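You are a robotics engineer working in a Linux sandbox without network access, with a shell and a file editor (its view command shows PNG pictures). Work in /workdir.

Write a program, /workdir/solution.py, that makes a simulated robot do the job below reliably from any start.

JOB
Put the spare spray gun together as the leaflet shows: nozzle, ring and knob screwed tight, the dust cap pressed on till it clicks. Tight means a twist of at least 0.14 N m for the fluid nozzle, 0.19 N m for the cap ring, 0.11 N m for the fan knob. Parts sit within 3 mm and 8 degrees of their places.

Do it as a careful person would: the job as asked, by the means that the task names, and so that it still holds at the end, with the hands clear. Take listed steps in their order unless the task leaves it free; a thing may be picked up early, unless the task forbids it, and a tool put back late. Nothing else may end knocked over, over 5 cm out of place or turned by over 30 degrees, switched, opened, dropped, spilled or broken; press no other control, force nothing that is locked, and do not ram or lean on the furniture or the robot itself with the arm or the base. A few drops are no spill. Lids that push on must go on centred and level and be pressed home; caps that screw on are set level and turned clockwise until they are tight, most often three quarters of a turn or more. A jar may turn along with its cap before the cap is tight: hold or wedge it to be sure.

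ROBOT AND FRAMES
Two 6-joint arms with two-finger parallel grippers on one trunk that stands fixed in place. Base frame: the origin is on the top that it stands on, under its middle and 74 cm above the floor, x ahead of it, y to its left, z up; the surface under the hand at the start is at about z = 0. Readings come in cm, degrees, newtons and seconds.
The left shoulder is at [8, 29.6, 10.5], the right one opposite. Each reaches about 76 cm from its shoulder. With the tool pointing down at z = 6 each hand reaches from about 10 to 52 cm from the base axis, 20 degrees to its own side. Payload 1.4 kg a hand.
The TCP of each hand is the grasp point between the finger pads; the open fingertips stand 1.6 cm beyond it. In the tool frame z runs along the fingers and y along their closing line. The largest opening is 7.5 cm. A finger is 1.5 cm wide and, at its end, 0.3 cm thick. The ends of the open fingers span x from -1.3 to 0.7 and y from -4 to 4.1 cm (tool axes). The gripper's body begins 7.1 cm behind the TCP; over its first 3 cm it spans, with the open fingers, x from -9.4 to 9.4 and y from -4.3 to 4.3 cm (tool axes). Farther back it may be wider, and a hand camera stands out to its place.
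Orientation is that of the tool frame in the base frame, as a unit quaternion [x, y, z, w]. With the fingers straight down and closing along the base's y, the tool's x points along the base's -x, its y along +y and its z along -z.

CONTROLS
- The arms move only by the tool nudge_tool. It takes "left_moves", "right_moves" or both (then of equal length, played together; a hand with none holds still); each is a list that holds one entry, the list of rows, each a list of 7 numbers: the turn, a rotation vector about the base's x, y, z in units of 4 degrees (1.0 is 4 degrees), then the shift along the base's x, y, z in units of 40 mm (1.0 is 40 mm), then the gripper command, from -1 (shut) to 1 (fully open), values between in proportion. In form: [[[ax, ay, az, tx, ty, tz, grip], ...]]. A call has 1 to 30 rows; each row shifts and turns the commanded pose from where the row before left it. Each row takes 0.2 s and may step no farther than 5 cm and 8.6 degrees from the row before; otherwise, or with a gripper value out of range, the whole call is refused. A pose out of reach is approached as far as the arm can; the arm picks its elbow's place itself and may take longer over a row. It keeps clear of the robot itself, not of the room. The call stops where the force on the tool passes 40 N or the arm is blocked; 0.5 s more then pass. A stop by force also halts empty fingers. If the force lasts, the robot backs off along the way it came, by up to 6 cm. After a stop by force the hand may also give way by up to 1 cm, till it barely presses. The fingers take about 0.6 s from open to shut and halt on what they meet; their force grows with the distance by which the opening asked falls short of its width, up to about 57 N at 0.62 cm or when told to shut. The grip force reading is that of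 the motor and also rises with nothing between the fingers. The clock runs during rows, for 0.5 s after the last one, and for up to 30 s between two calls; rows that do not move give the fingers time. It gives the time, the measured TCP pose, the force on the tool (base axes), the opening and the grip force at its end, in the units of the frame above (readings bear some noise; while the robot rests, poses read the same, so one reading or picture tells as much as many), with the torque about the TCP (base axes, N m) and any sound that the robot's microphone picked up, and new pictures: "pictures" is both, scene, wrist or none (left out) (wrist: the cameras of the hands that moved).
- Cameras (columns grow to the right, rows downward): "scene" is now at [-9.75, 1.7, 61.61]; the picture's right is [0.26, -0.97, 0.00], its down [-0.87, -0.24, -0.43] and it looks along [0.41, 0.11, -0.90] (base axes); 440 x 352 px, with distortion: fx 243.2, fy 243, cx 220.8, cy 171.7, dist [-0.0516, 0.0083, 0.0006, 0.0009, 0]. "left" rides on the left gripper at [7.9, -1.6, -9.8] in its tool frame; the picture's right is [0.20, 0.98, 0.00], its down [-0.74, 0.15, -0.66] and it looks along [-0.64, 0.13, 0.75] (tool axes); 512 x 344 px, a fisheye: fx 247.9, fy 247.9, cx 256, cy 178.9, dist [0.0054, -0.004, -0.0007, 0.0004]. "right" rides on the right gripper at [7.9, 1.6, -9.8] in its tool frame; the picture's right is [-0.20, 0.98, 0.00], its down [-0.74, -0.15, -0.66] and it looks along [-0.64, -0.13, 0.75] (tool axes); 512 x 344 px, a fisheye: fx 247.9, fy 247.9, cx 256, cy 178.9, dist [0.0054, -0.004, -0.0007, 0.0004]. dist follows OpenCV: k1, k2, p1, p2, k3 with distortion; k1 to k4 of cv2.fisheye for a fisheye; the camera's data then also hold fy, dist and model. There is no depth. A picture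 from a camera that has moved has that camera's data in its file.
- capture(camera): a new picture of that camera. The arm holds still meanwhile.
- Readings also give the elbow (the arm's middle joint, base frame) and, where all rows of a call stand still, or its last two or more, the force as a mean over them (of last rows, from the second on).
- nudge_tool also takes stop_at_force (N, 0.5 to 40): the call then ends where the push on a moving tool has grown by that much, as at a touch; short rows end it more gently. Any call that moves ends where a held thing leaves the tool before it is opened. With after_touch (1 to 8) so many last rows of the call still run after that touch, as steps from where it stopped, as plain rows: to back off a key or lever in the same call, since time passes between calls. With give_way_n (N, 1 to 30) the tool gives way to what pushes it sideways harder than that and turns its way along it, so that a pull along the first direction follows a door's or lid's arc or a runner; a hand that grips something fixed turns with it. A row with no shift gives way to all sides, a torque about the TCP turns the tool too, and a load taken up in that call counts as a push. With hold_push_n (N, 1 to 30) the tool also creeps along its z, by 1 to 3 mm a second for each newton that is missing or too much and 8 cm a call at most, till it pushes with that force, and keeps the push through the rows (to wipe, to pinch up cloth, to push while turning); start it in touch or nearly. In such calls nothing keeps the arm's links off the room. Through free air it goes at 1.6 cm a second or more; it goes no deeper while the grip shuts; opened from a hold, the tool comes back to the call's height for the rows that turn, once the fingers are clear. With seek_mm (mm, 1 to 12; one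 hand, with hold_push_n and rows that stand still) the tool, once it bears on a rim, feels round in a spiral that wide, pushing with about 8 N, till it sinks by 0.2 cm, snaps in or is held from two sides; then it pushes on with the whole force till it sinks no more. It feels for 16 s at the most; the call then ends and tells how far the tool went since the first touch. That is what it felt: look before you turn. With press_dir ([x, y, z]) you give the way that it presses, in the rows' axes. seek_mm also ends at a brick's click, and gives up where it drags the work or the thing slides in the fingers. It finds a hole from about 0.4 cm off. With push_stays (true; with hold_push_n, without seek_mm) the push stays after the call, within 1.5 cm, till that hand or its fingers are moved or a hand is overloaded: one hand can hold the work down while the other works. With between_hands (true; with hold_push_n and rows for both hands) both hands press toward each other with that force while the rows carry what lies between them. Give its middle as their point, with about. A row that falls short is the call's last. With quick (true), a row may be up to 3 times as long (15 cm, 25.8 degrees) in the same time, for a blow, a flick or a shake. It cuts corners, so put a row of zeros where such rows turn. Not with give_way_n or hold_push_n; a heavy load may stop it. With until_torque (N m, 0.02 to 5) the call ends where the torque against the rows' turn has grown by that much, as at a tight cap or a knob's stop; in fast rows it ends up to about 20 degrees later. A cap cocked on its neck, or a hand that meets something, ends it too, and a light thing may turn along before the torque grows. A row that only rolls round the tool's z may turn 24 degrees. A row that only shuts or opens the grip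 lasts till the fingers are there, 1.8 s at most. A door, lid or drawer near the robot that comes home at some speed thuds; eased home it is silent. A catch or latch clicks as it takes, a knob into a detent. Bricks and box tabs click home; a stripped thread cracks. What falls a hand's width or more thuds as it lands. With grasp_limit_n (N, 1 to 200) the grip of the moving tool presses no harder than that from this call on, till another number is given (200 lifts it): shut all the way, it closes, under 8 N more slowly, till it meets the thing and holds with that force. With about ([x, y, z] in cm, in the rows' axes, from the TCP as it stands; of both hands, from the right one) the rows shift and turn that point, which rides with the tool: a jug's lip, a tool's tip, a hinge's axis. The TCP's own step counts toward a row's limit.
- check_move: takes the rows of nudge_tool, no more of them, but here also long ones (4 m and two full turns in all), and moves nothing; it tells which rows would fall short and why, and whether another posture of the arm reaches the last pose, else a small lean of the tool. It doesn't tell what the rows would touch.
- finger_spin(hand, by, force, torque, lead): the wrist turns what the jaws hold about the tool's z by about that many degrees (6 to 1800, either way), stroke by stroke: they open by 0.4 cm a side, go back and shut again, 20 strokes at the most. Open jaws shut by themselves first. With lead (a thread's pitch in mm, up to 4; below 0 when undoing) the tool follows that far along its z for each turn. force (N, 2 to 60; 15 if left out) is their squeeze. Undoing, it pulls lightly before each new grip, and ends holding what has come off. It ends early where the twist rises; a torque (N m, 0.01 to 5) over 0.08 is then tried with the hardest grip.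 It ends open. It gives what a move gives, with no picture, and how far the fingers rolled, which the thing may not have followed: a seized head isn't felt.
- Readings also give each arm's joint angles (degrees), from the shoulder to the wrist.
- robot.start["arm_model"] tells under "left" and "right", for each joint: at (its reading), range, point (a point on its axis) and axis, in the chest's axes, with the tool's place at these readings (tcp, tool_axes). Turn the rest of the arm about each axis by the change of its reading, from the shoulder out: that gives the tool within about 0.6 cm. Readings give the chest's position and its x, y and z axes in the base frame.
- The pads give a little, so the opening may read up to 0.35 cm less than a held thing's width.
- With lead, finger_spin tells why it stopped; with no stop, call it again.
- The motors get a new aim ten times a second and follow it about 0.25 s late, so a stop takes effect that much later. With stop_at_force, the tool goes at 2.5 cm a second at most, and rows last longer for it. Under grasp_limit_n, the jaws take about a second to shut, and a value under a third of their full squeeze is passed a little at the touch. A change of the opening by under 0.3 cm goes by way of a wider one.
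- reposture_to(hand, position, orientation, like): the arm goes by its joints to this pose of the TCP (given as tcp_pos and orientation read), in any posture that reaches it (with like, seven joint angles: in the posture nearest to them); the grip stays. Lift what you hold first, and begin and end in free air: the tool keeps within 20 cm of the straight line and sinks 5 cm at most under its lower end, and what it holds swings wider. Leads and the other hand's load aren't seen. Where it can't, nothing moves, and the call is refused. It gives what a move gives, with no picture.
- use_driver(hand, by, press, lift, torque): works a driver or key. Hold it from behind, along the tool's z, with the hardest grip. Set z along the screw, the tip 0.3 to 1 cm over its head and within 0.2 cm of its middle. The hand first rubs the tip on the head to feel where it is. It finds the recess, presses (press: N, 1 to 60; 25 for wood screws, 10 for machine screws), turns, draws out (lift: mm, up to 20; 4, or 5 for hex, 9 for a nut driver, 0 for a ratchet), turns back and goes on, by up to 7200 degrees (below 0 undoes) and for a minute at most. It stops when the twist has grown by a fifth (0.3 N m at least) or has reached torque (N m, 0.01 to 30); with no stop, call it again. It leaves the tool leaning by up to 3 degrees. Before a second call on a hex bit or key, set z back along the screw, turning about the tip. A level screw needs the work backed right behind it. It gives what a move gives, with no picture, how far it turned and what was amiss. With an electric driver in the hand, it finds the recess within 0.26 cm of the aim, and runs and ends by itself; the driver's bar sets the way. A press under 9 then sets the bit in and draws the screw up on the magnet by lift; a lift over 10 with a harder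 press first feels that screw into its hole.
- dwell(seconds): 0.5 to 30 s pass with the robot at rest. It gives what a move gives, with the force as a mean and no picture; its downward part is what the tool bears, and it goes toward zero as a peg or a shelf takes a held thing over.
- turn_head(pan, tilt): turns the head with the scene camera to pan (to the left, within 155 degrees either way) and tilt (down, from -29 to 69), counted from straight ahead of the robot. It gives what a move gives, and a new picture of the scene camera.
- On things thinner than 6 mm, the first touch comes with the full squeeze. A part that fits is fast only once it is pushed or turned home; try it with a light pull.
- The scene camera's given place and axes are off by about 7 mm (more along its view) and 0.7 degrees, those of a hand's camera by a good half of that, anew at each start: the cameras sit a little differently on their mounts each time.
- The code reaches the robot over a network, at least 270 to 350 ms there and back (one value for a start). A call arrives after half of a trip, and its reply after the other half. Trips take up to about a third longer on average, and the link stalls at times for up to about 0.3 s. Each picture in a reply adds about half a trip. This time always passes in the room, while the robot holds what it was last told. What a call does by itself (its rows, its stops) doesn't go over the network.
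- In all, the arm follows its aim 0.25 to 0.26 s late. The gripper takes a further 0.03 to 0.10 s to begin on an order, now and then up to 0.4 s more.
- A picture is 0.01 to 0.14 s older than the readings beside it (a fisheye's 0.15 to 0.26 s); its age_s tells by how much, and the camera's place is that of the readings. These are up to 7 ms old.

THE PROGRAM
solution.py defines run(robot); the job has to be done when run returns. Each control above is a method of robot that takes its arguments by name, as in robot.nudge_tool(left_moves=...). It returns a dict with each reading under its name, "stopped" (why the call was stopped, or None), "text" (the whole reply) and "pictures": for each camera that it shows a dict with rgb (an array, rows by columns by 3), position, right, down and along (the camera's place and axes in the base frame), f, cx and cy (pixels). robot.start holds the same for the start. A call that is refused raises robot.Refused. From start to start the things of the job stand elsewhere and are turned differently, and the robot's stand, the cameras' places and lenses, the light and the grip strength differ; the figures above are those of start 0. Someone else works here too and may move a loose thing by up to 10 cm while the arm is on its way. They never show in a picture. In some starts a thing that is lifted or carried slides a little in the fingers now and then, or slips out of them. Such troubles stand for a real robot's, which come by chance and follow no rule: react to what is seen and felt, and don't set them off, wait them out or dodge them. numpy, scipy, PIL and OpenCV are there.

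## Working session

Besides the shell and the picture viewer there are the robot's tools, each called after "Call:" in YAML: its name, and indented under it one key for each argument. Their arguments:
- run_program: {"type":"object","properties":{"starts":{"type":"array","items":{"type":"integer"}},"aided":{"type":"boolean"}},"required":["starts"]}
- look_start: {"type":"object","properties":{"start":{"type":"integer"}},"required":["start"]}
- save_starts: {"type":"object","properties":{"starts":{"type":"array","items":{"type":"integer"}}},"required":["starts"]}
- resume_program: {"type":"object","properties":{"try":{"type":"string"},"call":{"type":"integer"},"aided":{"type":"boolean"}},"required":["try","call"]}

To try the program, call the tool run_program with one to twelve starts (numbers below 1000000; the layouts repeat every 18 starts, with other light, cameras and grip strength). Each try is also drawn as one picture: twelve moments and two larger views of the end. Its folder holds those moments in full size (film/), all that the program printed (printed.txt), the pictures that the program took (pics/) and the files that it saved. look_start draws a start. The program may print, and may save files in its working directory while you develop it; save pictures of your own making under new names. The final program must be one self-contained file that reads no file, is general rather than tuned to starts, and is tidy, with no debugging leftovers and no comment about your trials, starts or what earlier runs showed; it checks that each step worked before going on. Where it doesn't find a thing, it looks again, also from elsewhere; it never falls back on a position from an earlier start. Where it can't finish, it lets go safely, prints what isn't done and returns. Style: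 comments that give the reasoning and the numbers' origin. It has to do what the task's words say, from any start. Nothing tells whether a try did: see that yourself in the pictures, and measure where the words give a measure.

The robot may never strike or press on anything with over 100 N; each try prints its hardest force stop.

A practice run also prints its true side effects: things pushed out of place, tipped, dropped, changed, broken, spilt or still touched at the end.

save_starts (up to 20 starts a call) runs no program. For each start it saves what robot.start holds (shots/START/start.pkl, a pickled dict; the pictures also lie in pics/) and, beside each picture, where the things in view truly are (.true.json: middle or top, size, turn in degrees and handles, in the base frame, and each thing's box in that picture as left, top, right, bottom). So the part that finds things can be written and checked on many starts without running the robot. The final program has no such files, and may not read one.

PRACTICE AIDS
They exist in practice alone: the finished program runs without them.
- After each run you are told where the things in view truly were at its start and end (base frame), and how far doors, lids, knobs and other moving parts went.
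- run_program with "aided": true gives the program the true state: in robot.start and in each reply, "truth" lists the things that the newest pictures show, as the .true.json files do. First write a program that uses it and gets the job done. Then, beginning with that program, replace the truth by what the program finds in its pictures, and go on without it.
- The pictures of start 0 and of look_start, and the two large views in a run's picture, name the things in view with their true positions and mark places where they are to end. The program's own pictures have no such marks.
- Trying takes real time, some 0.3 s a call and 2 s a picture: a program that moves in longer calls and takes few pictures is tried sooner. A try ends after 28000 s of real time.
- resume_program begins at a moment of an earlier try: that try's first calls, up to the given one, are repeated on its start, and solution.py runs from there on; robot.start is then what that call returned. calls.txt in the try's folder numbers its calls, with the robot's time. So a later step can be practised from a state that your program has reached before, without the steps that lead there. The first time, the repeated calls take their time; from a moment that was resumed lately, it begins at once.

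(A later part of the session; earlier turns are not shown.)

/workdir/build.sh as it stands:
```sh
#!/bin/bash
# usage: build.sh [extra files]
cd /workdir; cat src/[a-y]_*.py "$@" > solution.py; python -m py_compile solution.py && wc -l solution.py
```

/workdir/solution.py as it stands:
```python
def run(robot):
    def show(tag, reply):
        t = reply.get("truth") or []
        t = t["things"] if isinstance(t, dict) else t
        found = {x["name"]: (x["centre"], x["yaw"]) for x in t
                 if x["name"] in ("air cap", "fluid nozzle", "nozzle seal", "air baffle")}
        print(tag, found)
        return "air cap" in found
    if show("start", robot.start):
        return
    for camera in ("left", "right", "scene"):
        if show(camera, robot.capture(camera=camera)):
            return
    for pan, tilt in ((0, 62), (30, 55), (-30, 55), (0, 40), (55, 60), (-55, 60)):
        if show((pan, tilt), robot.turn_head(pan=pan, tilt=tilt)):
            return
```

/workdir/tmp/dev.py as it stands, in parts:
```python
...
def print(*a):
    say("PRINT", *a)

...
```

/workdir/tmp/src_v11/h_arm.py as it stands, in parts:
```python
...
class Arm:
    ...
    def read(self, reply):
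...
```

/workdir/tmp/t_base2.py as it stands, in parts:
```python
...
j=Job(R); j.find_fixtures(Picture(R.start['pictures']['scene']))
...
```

Call:
resume_program:
  try: "056_start185"
  call: 438
  aided: true

```text
start 185: the program ran to its end; ended at 1083 s after 0 calls; force stops 0; side effects: none; picture: runs/058_start185/film.png
truly, at the start (base frame, cm): air baffle middle [20.1, 42.3, 2.2], turned -62.0 degrees; nozzle seal middle [23.0, 36.8, 2.0], turned -62.0 degrees; air cap middle [21.2, 9.9, 1.8], turned 95.0 degrees; fluid nozzle middle [34.0, 31.3, 1.1], turned 8.0 degrees; cap ring middle [31.7, 6.7, 1.4], turned -112.0 degrees; dust cap middle [55.2, -1.7, 1.7], turned -13.0 degrees; fan knob middle [18.7, 17.6, 1.1], turned 83.0 degrees; peg board middle [21.5, 39.7, 1.2], turned -62.0 degrees; leaflet middle [57.2, 27.8, 13.3], turned -76.0 degrees; sealed lacquer tin middle [70.5, -34.0, 3.9], turned -130.0 degrees
truly, at the end (base frame, cm): cap ring middle [30.5, 19.0, 15.4], turned 167.0 degrees; dust cap middle [30.5, 19.0, 18.6], turned -10.0 degrees; fan knob middle [30.5, 12.4, 13.1], turned 112.0 degrees; leaflet middle [57.2, 27.8, 13.3], turned -76.0 degrees; peg board middle [21.5, 39.7, 1.2], turned -62.0 degrees
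start {'air cap': ([30.5, 19.0, 17.8], 88.0), 'fluid nozzle': ([30.5, 19.0, 17.5], -23.0)}
```

Call:
resume_program:
  try: "056_start186"
  call: 448
  aided: true

```text
start 186: the program ran to its end; ended at 1129 s after 0 calls; force stops 0; side effects: none; picture: runs/059_start186/film.png
truly, at the start (base frame, cm): air baffle middle [33.5, 45.9, 2.2], turned -91.0 degrees; nozzle seal middle [33.4, 39.7, 2.0], turned -91.0 degrees; air cap middle [31.3, -18.2, 1.8], turned -149.0 degrees; fluid nozzle middle [13.5, 43.5, 1.1], turned 129.0 degrees; cap ring middle [24.1, 28.6, 1.4], turned -65.0 degrees; dust cap middle [13.5, -7.0, 1.7], turned 29.0 degrees; fan knob middle [28.3, 3.4, 1.1], turned 75.0 degrees; peg board middle [33.5, 42.9, 1.2], turned -91.0 degrees; sealed lacquer tin middle [70.5, -34.0, 3.9], turned -130.0 degrees; leaflet middle [55.5, 7.7, 13.3], turned -86.0 degrees
truly, at the end (base frame, cm): air baffle middle [30.5, 18.9, 15.6], turned -158.0 degrees; nozzle seal middle [30.5, 19.0, 16.2], turned -125.0 degrees; fluid nozzle middle [30.5, 19.0, 17.5], turned -83.0 degrees; cap ring middle [30.5, 19.0, 15.4], turned -39.0 degrees; dust cap middle [30.5, 19.0, 18.6], turned 81.0 degrees; fan knob middle [30.5, 12.4, 13.1], turned 65.0 degrees; leaflet middle [55.5, 7.7, 13.3], turned -86.0 degrees; peg board middle [33.5, 42.9, 1.2], turned -91.0 degrees
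start {'air baffle': ([30.5, 18.9, 15.6], -158.0), 'nozzle seal': ([30.5, 19.0, 16.2], -125.0), 'air cap': ([30.5, 19.0, 17.8], -92.0), 'fluid nozzle': ([30.5, 19.0, 17.5], -83.0)}
```

Call:
resume_program:
  try: "056_start189"
  call: 432
  aided: true

```text
start 189: the program ran to its end; ended at 1041 s after 0 calls; force stops 0; side effects: none; picture: runs/060_start189/film.png
truly, at the start (base frame, cm): air baffle middle [31.7, 29.1, 2.2], turned -85.0 degrees; nozzle seal middle [32.2, 23.0, 2.0], turned -85.0 degrees; air cap middle [14.9, -7.1, 1.8], turned 108.0 degrees; fluid nozzle middle [35.4, 14.1, 1.1], turned 22.0 degrees; cap ring middle [24.2, -33.6, 1.4], turned 94.0 degrees; dust cap middle [22.9, 16.4, 1.7], turned 128.0 degrees; fan knob middle [47.8, -15.6, 1.1], turned -136.0 degrees; peg board middle [32.0, 26.1, 1.2], turned -85.0 degrees; leaflet middle [54.2, 15.3, 13.3], turned -88.0 degrees; sealed lacquer tin middle [65.5, -49.0, 3.9], turned -130.0 degrees; painted swatch middle [66.5, 56.0, 0.9], turned -65.0 degrees
truly, at the end (base frame, cm): air baffle middle [25.5, 3.9, 15.6], turned -93.0 degrees; nozzle seal middle [25.6, 4.0, 16.2], turned -116.0 degrees; fluid nozzle middle [25.5, 4.0, 17.5], turned 12.0 degrees; cap ring middle [25.5, 4.0, 15.4], turned -147.0 degrees; dust cap middle [25.5, 4.0, 18.6], turned 159.0 degrees; fan knob middle [25.5, -2.6, 13.1], turned -65.0 degrees; peg board middle [31.9, 26.1, 1.2], turned -85.0 degrees; leaflet middle [54.2, 15.3, 13.3], turned -88.0 degrees
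start {'air baffle': ([25.5, 3.9, 15.6], -93.0), 'nozzle seal': ([25.6, 4.0, 16.2], -116.0), 'air cap': ([25.5, 4.0, 17.8], 88.0), 'fluid nozzle': ([25.5, 4.0, 17.5], 12.0)}
```

Call:
resume_program:
  try: "056_start192"
  call: 428
  aided: true

```text
start 192: the program ran to its end; ended at 1083 s after 0 calls; force stops 0; side effects: none; picture: runs/061_start192/film.png
truly, at the start (base frame, cm): air baffle middle [36.0, 33.8, 2.2], turned -87.0 degrees; nozzle seal middle [36.3, 27.6, 2.0], turned -87.0 degrees; air cap middle [10.7, -14.8, 1.8], turned 115.0 degrees; fluid nozzle middle [26.0, 4.3, 1.1], turned 13.0 degrees; cap ring middle [9.5, -5.0, 1.4], turned -133.0 degrees; dust cap middle [16.7, 11.2, 1.7], turned 97.0 degrees; fan knob middle [31.4, 0.5, 1.1], turned -40.0 degrees; peg board middle [36.2, 30.8, 1.2], turned -87.0 degrees; leaflet middle [61.3, 6.4, 13.3], turned -72.0 degrees; sealed lacquer tin middle [70.5, -39.0, 3.9], turned -130.0 degrees
truly, at the end (base frame, cm): air baffle middle [30.5, 14.0, 15.6], turned -170.0 degrees; nozzle seal middle [30.5, 14.0, 16.2], turned -110.0 degrees; cap ring middle [30.5, 14.0, 15.4], turned 18.0 degrees; dust cap middle [30.5, 14.0, 18.6], turned 169.0 degrees; fan knob middle [30.5, 7.4, 13.1], turned -82.0 degrees; peg board middle [36.2, 30.8, 1.2], turned -87.0 degrees; leaflet middle [61.3, 6.4, 13.3], turned -72.0 degrees
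start {'air baffle': ([30.5, 14.0, 15.6], -170.0), 'nozzle seal': ([30.5, 14.0, 16.2], -110.0), 'air cap': ([30.5, 14.0, 17.8], -89.0), 'fluid nozzle': ([30.5, 14.0, 17.5], -89.0)}
```

Call:
resume_program:
  try: "056_start193"
  call: 454
  aided: true

```text
start 193: the program ran to its end; ended at 1115 s after 0 calls; force stops 0; side effects: none; picture: runs/062_start193/film.png
truly, at the start (base frame, cm): air baffle middle [18.7, 22.6, 2.2], turned -101.0 degrees; nozzle seal middle [17.6, 16.5, 2.0], turned -101.0 degrees; air cap middle [37.4, 18.0, 1.8], turned -176.0 degrees; fluid nozzle middle [34.9, 29.4, 1.1], turned 41.0 degrees; cap ring middle [13.9, -1.5, 1.4], turned 165.0 degrees; dust cap middle [21.8, -30.5, 1.7], turned 150.0 degrees; fan knob middle [22.0, 3.4, 1.1], turned -123.0 degrees; leaflet middle [58.9, 20.4, 13.3], turned -82.0 degrees; peg board middle [18.2, 19.7, 1.2], turned -101.0 degrees; sealed lacquer tin middle [70.5, -44.0, 3.9], turned -130.0 degrees
truly, at the end (base frame, cm): air cap middle [30.5, 9.0, 17.8], turned -99.0 degrees; fluid nozzle middle [30.5, 9.0, 17.5], turned 21.0 degrees; cap ring middle [30.5, 9.0, 15.4], turned -172.0 degrees; dust cap middle [30.5, 9.0, 18.6], turned -80.0 degrees; fan knob middle [30.5, 2.4, 13.1], turned -122.0 degrees; peg board middle [18.2, 19.7, 1.2], turned -101.0 degrees; leaflet middle [58.9, 20.4, 13.3], turned -82.0 degrees
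start {'air baffle': ([30.5, 9.0, 15.6], 152.0), 'nozzle seal': ([30.6, 9.0, 16.2], -141.0), 'air cap': ([30.5, 9.0, 17.8], -99.0), 'fluid nozzle': ([30.5, 9.0, 17.5], 21.0)}
```

```bash
cd /workdir && ./build.sh && cmp solution.py tmp/solution_056.py && cmp solution.py runs/056_start193/solution.py && echo "restored, identical to the tried file"
```

```text
2483 solution.py
restored, identical to the tried file
```

```bash
cd /workdir && cat tmp/rp.py | head -40; ls runs/056_start193/pics/*.png | xargs -n1 basename | tr '\n' ' '; echo; awk '{printf "%s:%s:%s ", $1,$2,substr($4,1,3)}' runs/056_start193/calls.txt | cut -c3600-; cat runs/056_start193/pics/$(ls runs/056_start193/pics | grep json | tail -1) | head -c 900
```

```text
# offline replay of a dev run with its own solution.py; logs the aims
import sys,pickle,cv2,numpy as np,inspect,os
from multiprocessing import Pool
def one(run):
    cv2.setNumThreads(1)
    L=pickle.load(open(f'/workdir/runs/{run}/log.pkl','rb'))
    for r in [L['start']]+[c[2] for c in L['calls']]:
        for v in r['pictures'].values(): v['rgb']=cv2.imdecode(v['rgb'],cv2.IMREAD_UNCHANGED)
    src=open(f'/workdir/runs/{run}/solution.py').read().split('# ================= development wrapper')[0]
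    G={'print':lambda *a:None}; exec(compile(src,'sol','exec'),G)
    class Refused(Exception): pass
    out=[]
    class R:
        start=L['start']; i=0
        def __getattr__(s,name):
            def call(**kw):
                n,k,r=L['calls'][s.i]; s.i+=1
                assert n==name,(n,name,s.i)
                for key in kw:
                    if key.endswith('_moves'): assert np.allclose(kw[key],k[key],atol=2e-3),s.i
                return r
            return call
    R.Refused=Refused; rob=R()
    play=G['Arm'].play
    def lp(self,aims,**o):
        b=dict(aim0=self.aim.copy(),q0=self.q.copy(),centre=self.centre.copy(),aims=np.array(aims),side=self.side,who=[f.function for f in inspect.stack(0)[1:7]],opt=o,opening=self.opening)
        s=play(self,aims,**o)
        out.append(b|dict(aim=self.aim.copy(),q=self.q.copy(),stop=s,call=rob.i,J=self.jacobian(),force=self.force,part=self.part and self.part.name,tool=self.tool))
        return s
    G['Arm'].play=lp
    lc=G['Arm'].learn_centre
    def llc(self,before,gain):
        out[-1].update(before=before.copy(),gain=gain); lc(self,before,gain)
    G['Arm'].learn_centre=llc
    try: G['Job'](rob).work()
    except AssertionError as e: print(run,'diverged',e)
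    pickle.dump(out,open(f'/workdir/tmp/aims_{run}.pkl','wb')); return run,len(out)
if __name__=='__main__':
    for r in Pool(2).imap(one,sys.argv[1:]): print(r,flush=True)
000_left.png 000_right.png 000_scene.png 004_scene.png 006_left.png 009_left.png 012_left.png 015_left.png 017_left.png 021_left.png 023_left.png 025_left.png 032_left.png 035_left.png 037_left.png 041_left.png 051_left.png 054_left.png 056_left.png 058_left.png 065_left.png 068_left.png 070_left.png 074_left.png 082_left.png 085_left.png 087_left.png 089_left.png 097_left.png 100_left.png 102_left.png 104_left.png 112_left.png 115_left.png 117_left.png 175_left.png 177_left.png 179_left.png 182_left.png 186_left.png 188_left.png 190_left.png 194_left.png 201_left.png 203_left.png 206_left.png 208_left.png 215_left.png 217_left.png 220_left.png 227_left.png 238_left.png 240_left.png 242_left.png 286_left.png 288_left.png 290_left.png 298_left.png 302_right.png 304_right.png 306_right.png 308_right.png 310_right.png 313_right.png 315_right.png 317_right.png 321_right.png 323_right.png 325_right.png 329_right.png 331_right.png 333_right.png 338_right.png 345_right.png 347_right.png 354_right.png 359_right.png 362_right.png 366_right.png 368_right.png 370_right.png 373_right.png 390_right.png 393_left.png 395_left.png 407_right.png 409_right.png 411_right.png 418_right.png 420_right.png 422_right.png 430_right.png 433_right.png 435_right.png 509_right.png 
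69:637.8:nud 270:638.2:cap 271:640.1:nud 272:640.6:cap 273:642.9:nud 274:644.6:nud 275:646.4:nud 276:646.8:cap 277:654.4:nud 278:654.8:cap 279:656.8:nud 280:657.3:cap 281:658.9:nud 282:660.2:nud 283:661.7:nud 284:662.2:cap 285:664.4:nud 286:664.8:cap 287:667.0:nud 288:667.5:cap 289:669.2:nud 290:670.5:nud 291:672.0:nud 292:672.5:cap 293:674.1:nud 294:675.4:nud 295:676.8:nud 296:678.7:nud 297:680.7:nud 298:682.9:nud 299:683.3:cap 300:685.3:nud 301:685.7:cap 302:687.3:nud 303:688.6:nud 304:690.0:nud 305:691.3:nud 306:692.6:nud 307:694.1:nud 308:694.5:cap 309:696.1:nud 310:698.0:nud 311:700.0:nud 312:702.2:nud 313:702.8:cap 314:705.0:nud 315:705.4:cap 316:707.0:nud 317:708.3:nud 318:709.8:nud 319:710.3:cap 320:712.5:nud 321:712.9:cap 322:715.2:nud 323:715.6:cap 324:717.2:nud 325:718.7:nud 326:719.2:cap 327:720.8:nud 328:722.1:nud 329:723.5:nud 330:724.9:nud 331:726.2:nud 332:728.1:nud 333:730.0:nud 334:736.6:nud 335:738.5:nud 336:740.4:nud 337:742.3:nud 338:744.2:nud 339:745.4:nud 340:746.9:nud 341:748.8:nud 342:749.1:cap 343:754.6:nud 344:758.4:nud 345:758.8:cap 346:761.0:nud 347:761.3:cap 348:762.9:nud 349:764.6:nud 350:766.0:nud 351:767.6:nud 352:769.1:nud 353:770.4:nud 354:771.8:nud 355:773.8:nud 356:779.6:nud 357:786.1:nud 358:786.4:cap 359:788.4:nud 360:788.8:cap 361:790.8:nud 362:791.2:cap 363:792.8:nud 364:794.2:nud 365:795.5:nud 366:797.7:nud 367:799.5:nud 368:801.2:nud 369:801.6:cap 370:805.7:nud 371:806.0:cap 372:808.0:nud 373:808.4:cap 374:810.1:nud 375:812.0:nud 376:813.9:nud 377:820.4:nud 378:821.5:nud 379:823.1:nud 380:824.8:nud 381:825.2:cap 382:831.4:nud 383:831.8:cap 384:833.7:nud 385:834.1:cap 386:835.7:nud 387:837.1:nud 388:838.5:nud 389:840.4:nud 390:847.4:nud 391:852.5:nud 392:854.5:nud 393:860.6:nud 394:865.4:nud 395:867.7:nud 396:874.0:nud 397:878.6:nud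 398:880.6:nud 399:886.9:nud 400:891.4:nud 401:893.3:nud 402:900.2:nud 403:904.8:nud 404:906.7:nud 405:913.6:nud 406:918.3:nud 407:920.2:nud 408:928.5:nud 409:933.2:nud 410:935.1:nud 411:942.2:nud 412:946.9:nud 413:948.8:nud 414:956.9:nud 415:961.6:nud 416:964.0:nud 417:970.1:nud 418:974.8:nud 419:976.7:nud 420:984.5:nud 421:989.3:nud 422:991.1:nud 423:999.1:nud 424:1003.9:nud 425:1005.8:nud 426:1012.3:nud 427:1017.0:nud 428:1018.9:nud 429:1026.5:nud 430:1031.2:nud 431:1033.1:nud 432:1040.2:nud 433:1044.9:nud 434:1046.8:nud 435:1054.3:nud 436:1059.0:nud 437:1060.9:nud 438:1067.6:nud 439:1072.3:nud 440:1074.2:nud 441:1081.6:nud 442:1086.2:nud 443:1088.1:nud 444:1096.2:nud 445:1100.9:nud 446:1102.8:nud 447:1105.5:nud 448:1107.2:nud 449:1108.5:nud 450:1109.7:nud 451:1110.8:nud 452:1112.3:nud 453:1114.0:nud 454:1114.3:cap 455:1119.1:nud 
{"position": [30.58, -10.84, 19.24], "right": [-0.9841, 0.0444, 0.1719], "down": [0.1764, 0.1398, 0.9743], "along": [0.0192, 0.9891, -0.1455], "f": 247.9, "cx": 256.0, "cy": 178.9, "fy": 247.9, "dist": [0.0054, -0.004, -0.0007, 0.0004], "model": "fisheye", "age_s": 0.18}
```

```bash
cd /workdir && python - <<'EOF'
import cv2,glob,numpy as np,os
d='runs/056_start193/pics/'
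names=[286,290,298,321,325,329,331,333,338,345,347,354,359,362,366,368,370,373,390,393]
tiles=[]
for n in names:
    f=glob.glob(d+f'{n:03d}_*.png')[0]; im=cv2.imread(f)[70:290,150:370]; im=cv2.resize(im,(300,300),interpolation=cv2.INTER_CUBIC)
    cv2.putText(im,os.path.basename(f)[:-4],(3,14),0,0.5,(0,255,255),1); tiles.append(im)
cv2.imwrite('tmp/m193.png',np.vstack([np.hstack(tiles[i:i+5]) for i in range(0,20,5)]))
EOF
awk '{printf "%s:%s ", $1,substr($4,1,3)}' runs/056_start193/calls.txt | tr ' ' '\n' | sed -n 225,345p | tr '\n' ' '
```

```text
225:nud 226:nud 227:nud 228:nud 229:nud 230:nud 231:nud 232:nud 233:nud 234:nud 235:nud 236:nud 237:nud 238:nud 239:nud 240:nud 241:nud 242:nud 243:cap 244:nud 245:cap 246:nud 247:cap 248:nud 249:nud 250:nud 251:nud 252:nud 253:nud 254:nud 255:cap 256:nud 257:nud 258:cap 259:nud 260:cap 261:nud 262:cap 263:nud 264:cap 265:nud 266:cap 267:nud 268:cap 269:nud 270:cap 271:nud 272:cap 273:nud 274:nud 275:nud 276:cap 277:nud 278:cap 279:nud 280:cap 281:nud 282:nud 283:nud 284:cap 285:nud 286:cap 287:nud 288:cap 289:nud 290:nud 291:nud 292:cap 293:nud 294:nud 295:nud 296:nud 297:nud 298:nud 299:cap 300:nud 301:cap 302:nud 303:nud 304:nud 305:nud 306:nud 307:nud 308:cap 309:nud 310:nud 311:nud 312:nud 313:cap 314:nud 315:cap 316:nud 317:nud 318:nud 319:cap 320:nud 321:cap 322:nud 323:cap 324:nud 325:nud 326:cap 327:nud 328:nud 329:nud 330:nud 331:nud 332:nud 333:nud 334:nud 335:nud 336:nud 337:nud 338:nud 339:nud 340:nud 341:nud 342:cap 343:nud 344:nud 345:cap 
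```

View /workdir/tmp/m193.png

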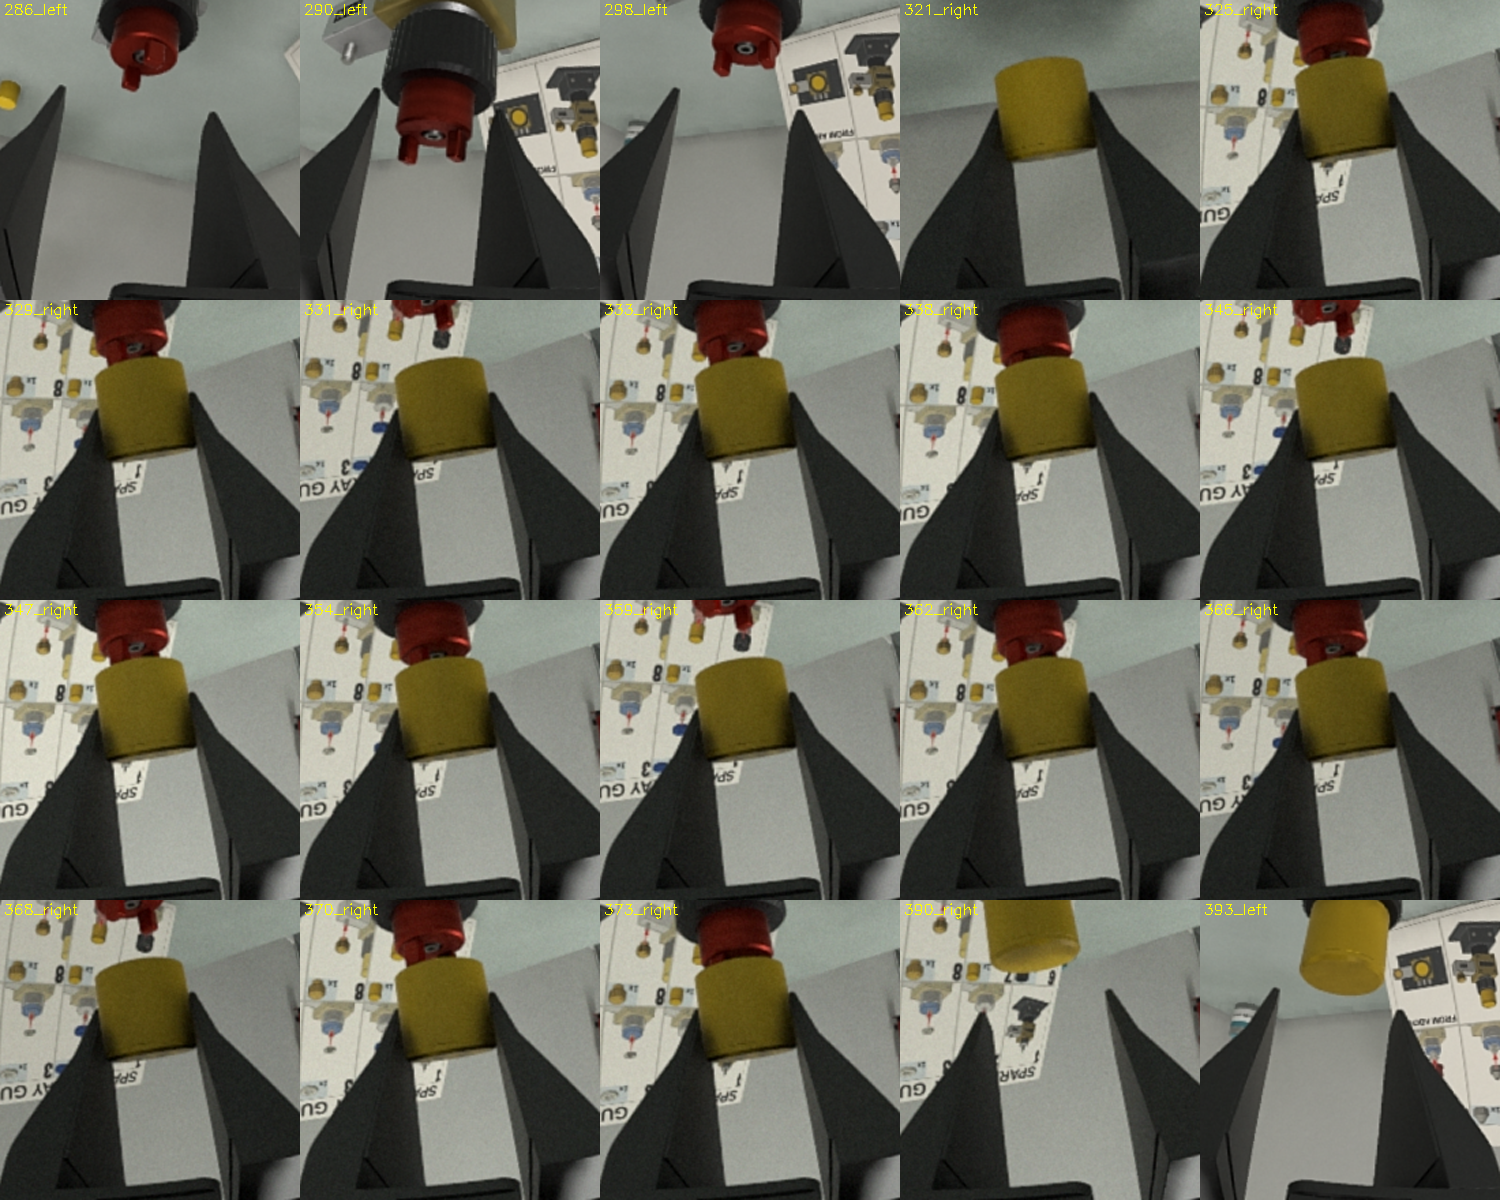

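```bash
cd /workdir && sed -n 36,125p tmp/dev.py; ls tmp/*.py | xargs -n1 basename | tr '\n' ' '; f=$(ls -d runs/055_* | head -1); grep -n -i -A28 "put on dust\|put_on dust" $f/dbg.txt | cut -c1-170 | head -40
```

```text
                return f"TRUE {x['centre']} foot {x['foot_top_z'][0]} yaw {x['yaw']} tilt {x['tilt']}"
    return ""

def pstr(T, part):
    return "None" if T is None else f"{apply(T, part.middle)} foot {T[2,3]:.2f} lean {lean_of(T):.0f} yaw {bearing(T[:,0]):.0f}"

class Dev(Job):
    shots = []
    def keep(self, arm, what, part, **k):
        self.shots.append(dict(call=len(self.robot.log), side=arm.side, what=what, part=part and part.name, tool=arm.tool, mount=arm.mount,
                               gun=self.gun, held=arm.held, place=self.places.get(part), gap=arm.gap,
                               fitted={p.name: T for p, T in self.fitted.items()}) | k)
    def off(self, arm, part, held):
        D = inv(self.gun) @ arm.tool @ held
        h = turn(Z * (arm.heading - bearing(self.gun[:, 0])))
        return f"fwd,side,z {(D[:3, 3] - part.axis) @ h} lean {np.degrees(D[:3, 2] @ h)[:2]} yaw {bearing(D[:, 0]):.0f} F {arm.force} gap {arm.gap}"
    def use(self, arm):
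        was = arm.calibrated; super().use(arm)
        if not was: say("calibrated", arm.side, "gun", self.calibration.x[:3], {p.name[-5:]: (T[:2, 3].round(0).tolist(), round(float(self.sure[p]), 2)) for p, T in self.places.items()})
    def plan_pick(self, part, T, at_gun):
        r = super().plan_pick(part, T, at_gun); say("  plan", part.name, f"{r[0]:.2g}", r[1].side, f"heading {r[2]:.0f} pitch {r[3]}", pstr(T, part)); return r
    def search(self, part):
        say("search", part.name); super().search(part); say("  found", pstr(self.places[part], part), round(self.sure[part], 2), truth(part.name))
    def examine(self, part):
        say("examine", part.name); super().examine(part); say("  lies", pstr(self.places[part], part), round(self.sure[part], 2), truth(part.name))
    def take(self, arm, part, heading, pitch):
        self._arm = arm; say("take", part.name); super().take(arm, part, heading, pitch)
    def sight_part(self, view, part, radius):
        s, T = super().sight_part(view, part, radius); self.keep(self._arm, "table", part, place=self.places[part] if T is None else T)
        say(f"  look {s:.2f}", pstr(T, part), truth(part.name)); return s, T
    def sight_gun(self, arm, picture, reach=6):
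        before = inv(arm.tool) @ self.gun; ok = super().sight_gun(arm, picture, reach)
        d = difference(before, inv(arm.tool) @ self.gun, 17 * Z)
        if not ok or np.abs(d[:3]).max() > 0.15: say("  gun", ok, d)
        return ok
    def sight_load(self, arm, picture):
        before = arm.held; ok = super().sight_load(arm, picture); self.keep(arm, "held", arm.part)
        say("  load", ok, "change", difference(before, arm.held, arm.part.middle), self.off(arm, arm.part, arm.held) if arm.tool[2, 3] > 11 else arm.gap, truth(arm.part.name)); return ok
    def sight_fitted(self, arm, picture, part):
        T = super().sight_fitted(arm, picture, part)
        self.keep(arm, "after", part, **({} if T is None else dict(fitted={p.name: t for p, t in (self.fitted | {part: T}).items()})))
        say("  sits", part.name, pstr(T, part), truth(part.name)); return T
    def lower(self, arm, over, may_rub):
        follow = arm.follow
        def logged(postures, **k):
            try: follow(postures, **k)
            finally: say("    star" if len(postures) > 9 else "    sink", self.off(arm, arm.part, arm.held))
        arm.follow = logged
        say("    from", self.off(arm, arm.part, arm.held))
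        try: return super().lower(arm, over, may_rub)
        finally: del arm.follow
    def sight_horns(self, arm, picture):
        super().sight_horns(arm, picture)
        if AIR_CAP in self.done and DUST_CAP not in self.fitted: say(f"  horns {self.horns_askew():.1f} gun y {bearing(self.gun[:, 1]):.0f}", truth("air cap"))
    turned = dict.fromkeys(PARTS, 0.0)
    def screw(self, part):
        try: super().screw(part)
        finally: say("  screwed", part.name, pstr(self.fitted.get(part), part), truth(part.name))
    def shut(self, arm, part, squeeze, *a):
        try: super().shut(arm, part, squeeze, *a)
        finally:
            if part not in self.fitted or abs(arm.gap - part.width) > 0.2: say("  shut", arm.gap, squeeze, "F", arm.force)
    def put_down(self, arm):
        part = arm.part; say("put down", part.name); super().put_down(arm); say("  at", pstr(self.places[part], part))
    def regrip(self, part):
        r = super().regrip(part); say("regrip", part.name, r[0].side, "pitch", round(lean_of(r[1]) - 180), np.round(r[2]), "gap", r[0].gap); return r
    def take_off(self, part):
        say("take off", part.name); super().take_off(part)
    def twist(self, arm, part, held, first, last, **o):
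        b = arm.heading; r = super().twist(arm, part, held, first, last, **o); self.turned[part] += wrap(b - arm.heading - 150) + 150
        say(f"  twist {first:.0f}>{last:.0f} at {arm.heading:.0f} total {self.turned[part]:.0f} M {self.resistance(arm, part):.2f}", self.off(arm, part, held), "STOP" if r and "torque" in r else r or "", arm.sounds); return r
    def press(self, part):
        try: super().press(part)
        finally: say("  sounds", self.sounds, truth("air cap"))

def run(robot):
    np.set_printoptions(precision=2, suppress=True, linewidth=250)
    robot = Logged(robot)
    job = _J[0] = globals().get("Trial", Dev)(robot)
    try:
        job.work()
    except Exception:
        say(traceback.format_exc()); _print(traceback.format_exc()[-400:])
    say("end"); _print("time", robot.t, "calls", len(robot.log))
    robot.save(job.shots)
_all.py arm0.py b1.py ba.py base.py c1.py cam.py crop.py dev.py dims.py dry.py dry2.py dry3.py e1.py ed.py expA.py expB.py expC.py f1.py f2.py f3.py f4.py f5.py fal.py final_a.py final_b.py i1.py i2.py i3.py i4.py j1.py j2.py j3.py j4.py k1.py k10.py k11.py k12.py k13.py k14.py k2.py k3.py k4.py k5.py k6.py k7.py k8.py k9.py kin.py l1.py l2.py l3.py l4.py l5.py l6.py l7.py l8.py logged.py m1.py m2.py m3.py m4.py mo.py mont.py mv.py p1.py p160.py p2.py p3.py p4.py p5.py p_base.py probe.py r1.py r2.py r3.py rp.py rq.py rs.py rt.py ru.py s1.py s2.py sh.py sol_012.py solution_056.py stars.py sum.py t1.py t10.py t2.py t3.py t4.py t5.py t6.py t6b.py t7.py t8.py t9.py t_101.py t_base.py t_base2.py t_bias.py t_cap.py t_cap2.py t_check.py t_data.py t_drop.py t_full.py t_reach.py t_rec.py v.py yaw.py yaw2.py zs.py 
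```

```bash
cd /workdir && python - <<'EOF'
import glob,re,collections
for run in sorted({d.split('/')[-1][:3] for d in glob.glob('runs/0[3-5]*/dbg.txt'.replace('/dbg.txt',''))}):
    out=[]
    for f in sorted(glob.glob(f'runs/{run}_*/dbg.txt')):
        T=open(f).read().split('\n')
        i=[k for k,l in enumerate(T) if 'take dust cap' in l]; j=[k for k,l in enumerate(T) if 'sounds' in l]
        if not i or not j: continue
        S=T[i[0]:j[0]]
        out.append(f"{(sum(' load ' in l for l in S)-1)/3:.0f}"+('*' if any('star' in l for l in S) else ''))
    if len(out)>3: print(run,' '.join(out))
EOF
cat tmp/t_cap2.py; cat tmp/t_base2.py | head -30
f=$(ls -d runs/055_* | sed -n 2p); awk '/take dust cap/,/sounds/' $f/dbg.txt | cut -c1-200
```

```text
042 2 1 1 1 1 1 2 1 1 1 1 1
044 1 1 1 1 1 1 1 1 1 1 2 4
045 23* 11 19 9 10 12 9
046 1 1 1 1 1 1 1 1 2 1 1 1
052 1 1 1 1 3 1 1 1 2 1 1 2
055 3 1 1 1 2 3 1 3 2 1 1 1


class Trial(Dev):
    def complete(self, part):
        if part is DUST_CAP:
            while self.cycles < 9:
                self.cycles += 1
                if part in self.fitted: self.take_off(part)
                say("take dust cap (cycle)")
                if abs(self.horns_askew()) > 3.4: self.align_horns()
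                self.put_on(self.fetch(part))
                say("CYCLE", self.sounds, truth("air cap"))
                if self.clicked: break
        if part is not KNOB: super().complete(part)
    cycles = 0
from v import *
L=loadlog('052_start169')
class R: start=L['start']
j=Job(R); j.find_fixtures(Picture(R.start['pictures']['scene']))
arm=j.arms[1]; part=DUST_CAP
print(arm.chain.low,arm.chain.high)
for x in (15,13.7,12.5):
    T=pose((x,-30.3,0)); out=[]
    for pitch in range(-70,56,5):
        hs=np.arange(-180,180,5)
        P=spun_round([grip_on(part,T,0,pitch)],T[:3,3],hs)[0]
        c=np.full((len(hs),4),99.)
        for lift in (0,4):
            q,room=arm.solve(pose(lift*Z)@P)
            (hand,hr),_=arm.balls(q,part.width+SLACK)
            own=[(rod_distance(hand,a,b)-hr-r).min(1) for a,b,r in arm.chain.links(q)[:2]]
            rm=np.minimum((j.room.distance(hand[:,:12],['table','berth'])-hr[:12]).min(1),(j.room.distance(hand[:,12:],['berth'])-hr[12:]).min(1))
            c=np.minimum(c,np.c_[room,own[0],own[1],rm])
            if lift==0: q0=q
        for i,h in enumerate(hs):
            if c[i,0]>0: out.append((c[i,1:].min(),pitch,h,c[i],q0[i]))
    out.sort(key=lambda o:-o[0]); print('x',x)
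    for o in out[:8]: print('  ',o[1:3],o[3],o[4].round(0))
[300 684s] take dust cap
[302 688s]   look 0.99 [23.88 16.71  1.88] foot 0.16 lean 0 yaw 0 TRUE [22.9, 16.4, 1.7] foot 0.0 yaw 128.0 tilt 0
[304 691s]   look 0.99 [23.84 16.72  1.85] foot 0.13 lean 0 yaw 0 TRUE [22.9, 16.4, 1.7] foot 0.0 yaw 128.0 tilt 0
[306 693s]   look 0.97 [23.87 16.72  1.85] foot 0.13 lean 0 yaw 0 TRUE [22.9, 16.4, 1.7] foot 0.0 yaw 128.0 tilt 0
[308 697s]   shut 3.59 45 F [1.6 0.4 2.5]
[311 700s]   load True change [-0.01 -0.01  0.02  0.2  -0.01  0.  ] 3.59 TRUE [23.1, 16.4, 6.6] foot 4.9 yaw 128.0 tilt 0
[313 706s]   horns 1.1 gun y 90 TRUE [25.5, 4.0, 17.8] foot 16.0 yaw 90.0 tilt 0
[313 706s]   load True change [ 0.01 -0.04 -0.02 -0.42  0.05 -0.  ] fwd,side,z [ 0.13 -0.07 21.37] lean [0.15 0.15] yaw 35 F [ 0.7  2.8 -1.3] gap 3.59 TRUE [25.6, 3.8, 23.0] foot 21.2 yaw 162.0 tilt 0
[315 708s]   horns 1.6 gun y 90 TRUE [25.5, 4.0, 17.8] foot 16.0 yaw 90.0 tilt 0
[315 708s]   load True change [ 0.   -0.01 -0.01 -0.15  0.03 -0.  ] fwd,side,z [-0.03 -0.04 19.9 ] lean [0.15 0.01] yaw 35 F [ 1.3 -2.1  2.2] gap 3.59 TRUE [25.5, 4.0, 21.5] foot 19.8 yaw 162.0 tilt 1
[317 710s]   horns 2.1 gun y 90 TRUE [25.5, 4.0, 17.8] foot 16.0 yaw 90.0 tilt 0
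[317 710s]   load True change [ 0.   -0.01 -0.01 -0.22  0.05 -0.  ] fwd,side,z [-0.02 -0.07 18.82] lean [-0.17  0.25] yaw 35 F [ 1.7 -0.7  1.6] gap 3.59 TRUE [25.5, 3.9, 20.4] foot 18.7 yaw 162.0 tilt
[319 714s]     from fwd,side,z [ 0.03  0.   19.04] lean [-0.94 -0.07] yaw 35 F [ 2.  -0.2 -0.1] gap 3.59
[320 715s]     sink fwd,side,z [-0.05  0.04 18.35] lean [ 0.16 -0.11] yaw 35 F [ 0.6 -1.   1.7] gap 3.59
[321 717s]     sink fwd,side,z [-0.03 -0.08 17.63] lean [ 0.42 -0.03] yaw 35 F [ 2.5 -2.4  1.6] gap 3.59
[322 719s]     sink fwd,side,z [ 0.01  0.03 17.06] lean [-0.04 -0.05] yaw 35 F [ 1.1 -2.8  2.9] gap 3.59
[323 721s]     sink fwd,side,z [ 0.02 -0.02 17.06] lean [-0.15 -0.07] yaw 35 F [ 2.6 -2.   4. ] gap 3.59
[327 725s]   sits dust cap [-0.02  0.03 18.79] foot 17.06 lean 0 yaw 35 TRUE [25.5, 4.0, 18.7] foot 17.0 yaw 160.0 tilt 0
[333 735s] regrip dust cap left pitch -40 [   5. -109.] gap 3.61
[339 744s]   sounds ['snap'] TRUE [25.5, 4.0, 17.8] foot 16.0 yaw 91.0 tilt 0
```

```bash
cd /workdir && cmp solution.py runs/056_start191/solution.py && echo same && python - <<'EOF'
import cv2,glob,numpy as np,os
fs=[f for f in sorted(glob.glob('runs/056_start191/pics/*.png')) if 195<=int(os.path.basename(f)[:3])<=262]
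fs=[f for f in fs if 'right' in f][3:23]
tiles=[]
for f in fs:
    im=cv2.resize(cv2.imread(f),(300,202),interpolation=cv2.INTER_AREA); cv2.putText(im,os.path.basename(f)[:-4],(3,14),0,0.5,(0,255,255),1); tiles.append(im)
tiles+= [np.zeros_like(tiles[0])]*(-len(tiles)%5)
cv2.imwrite('tmp/m191.png',np.vstack([np.hstack(tiles[i:i+5]) for i in range(0,len(tiles),5)]))
EOF
```

```text
same
```

View /workdir/tmp/m191.png

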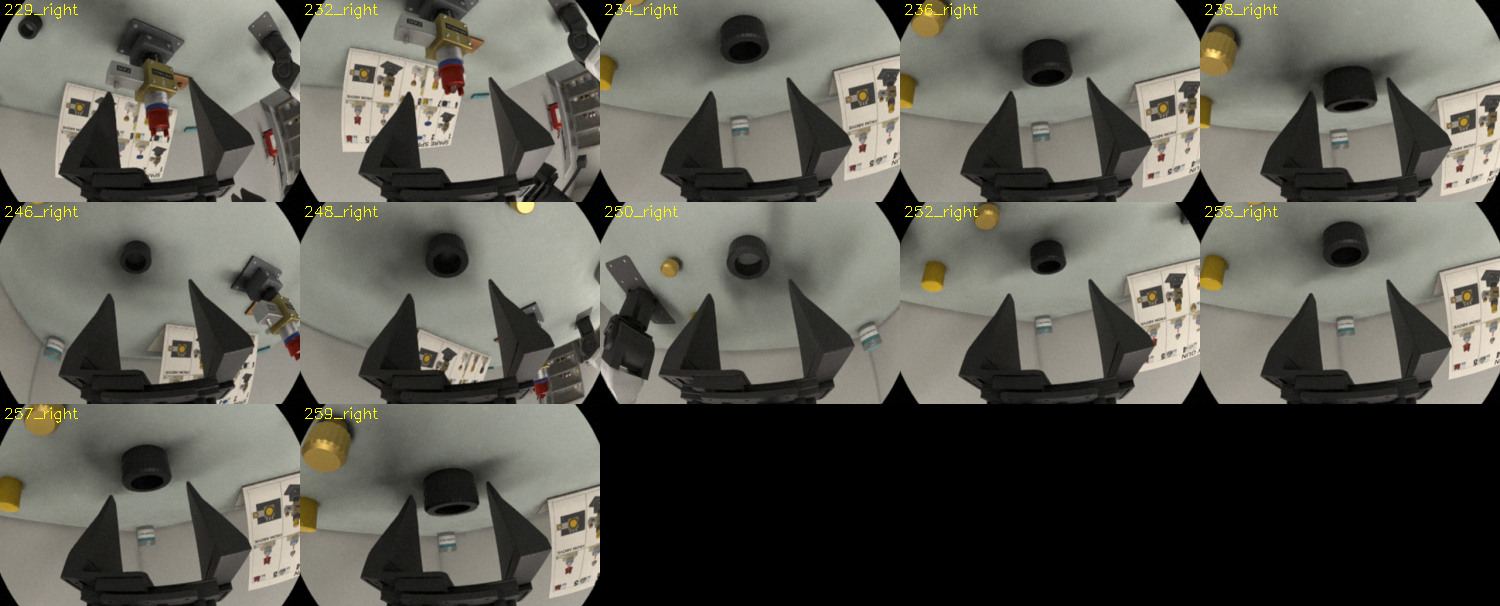

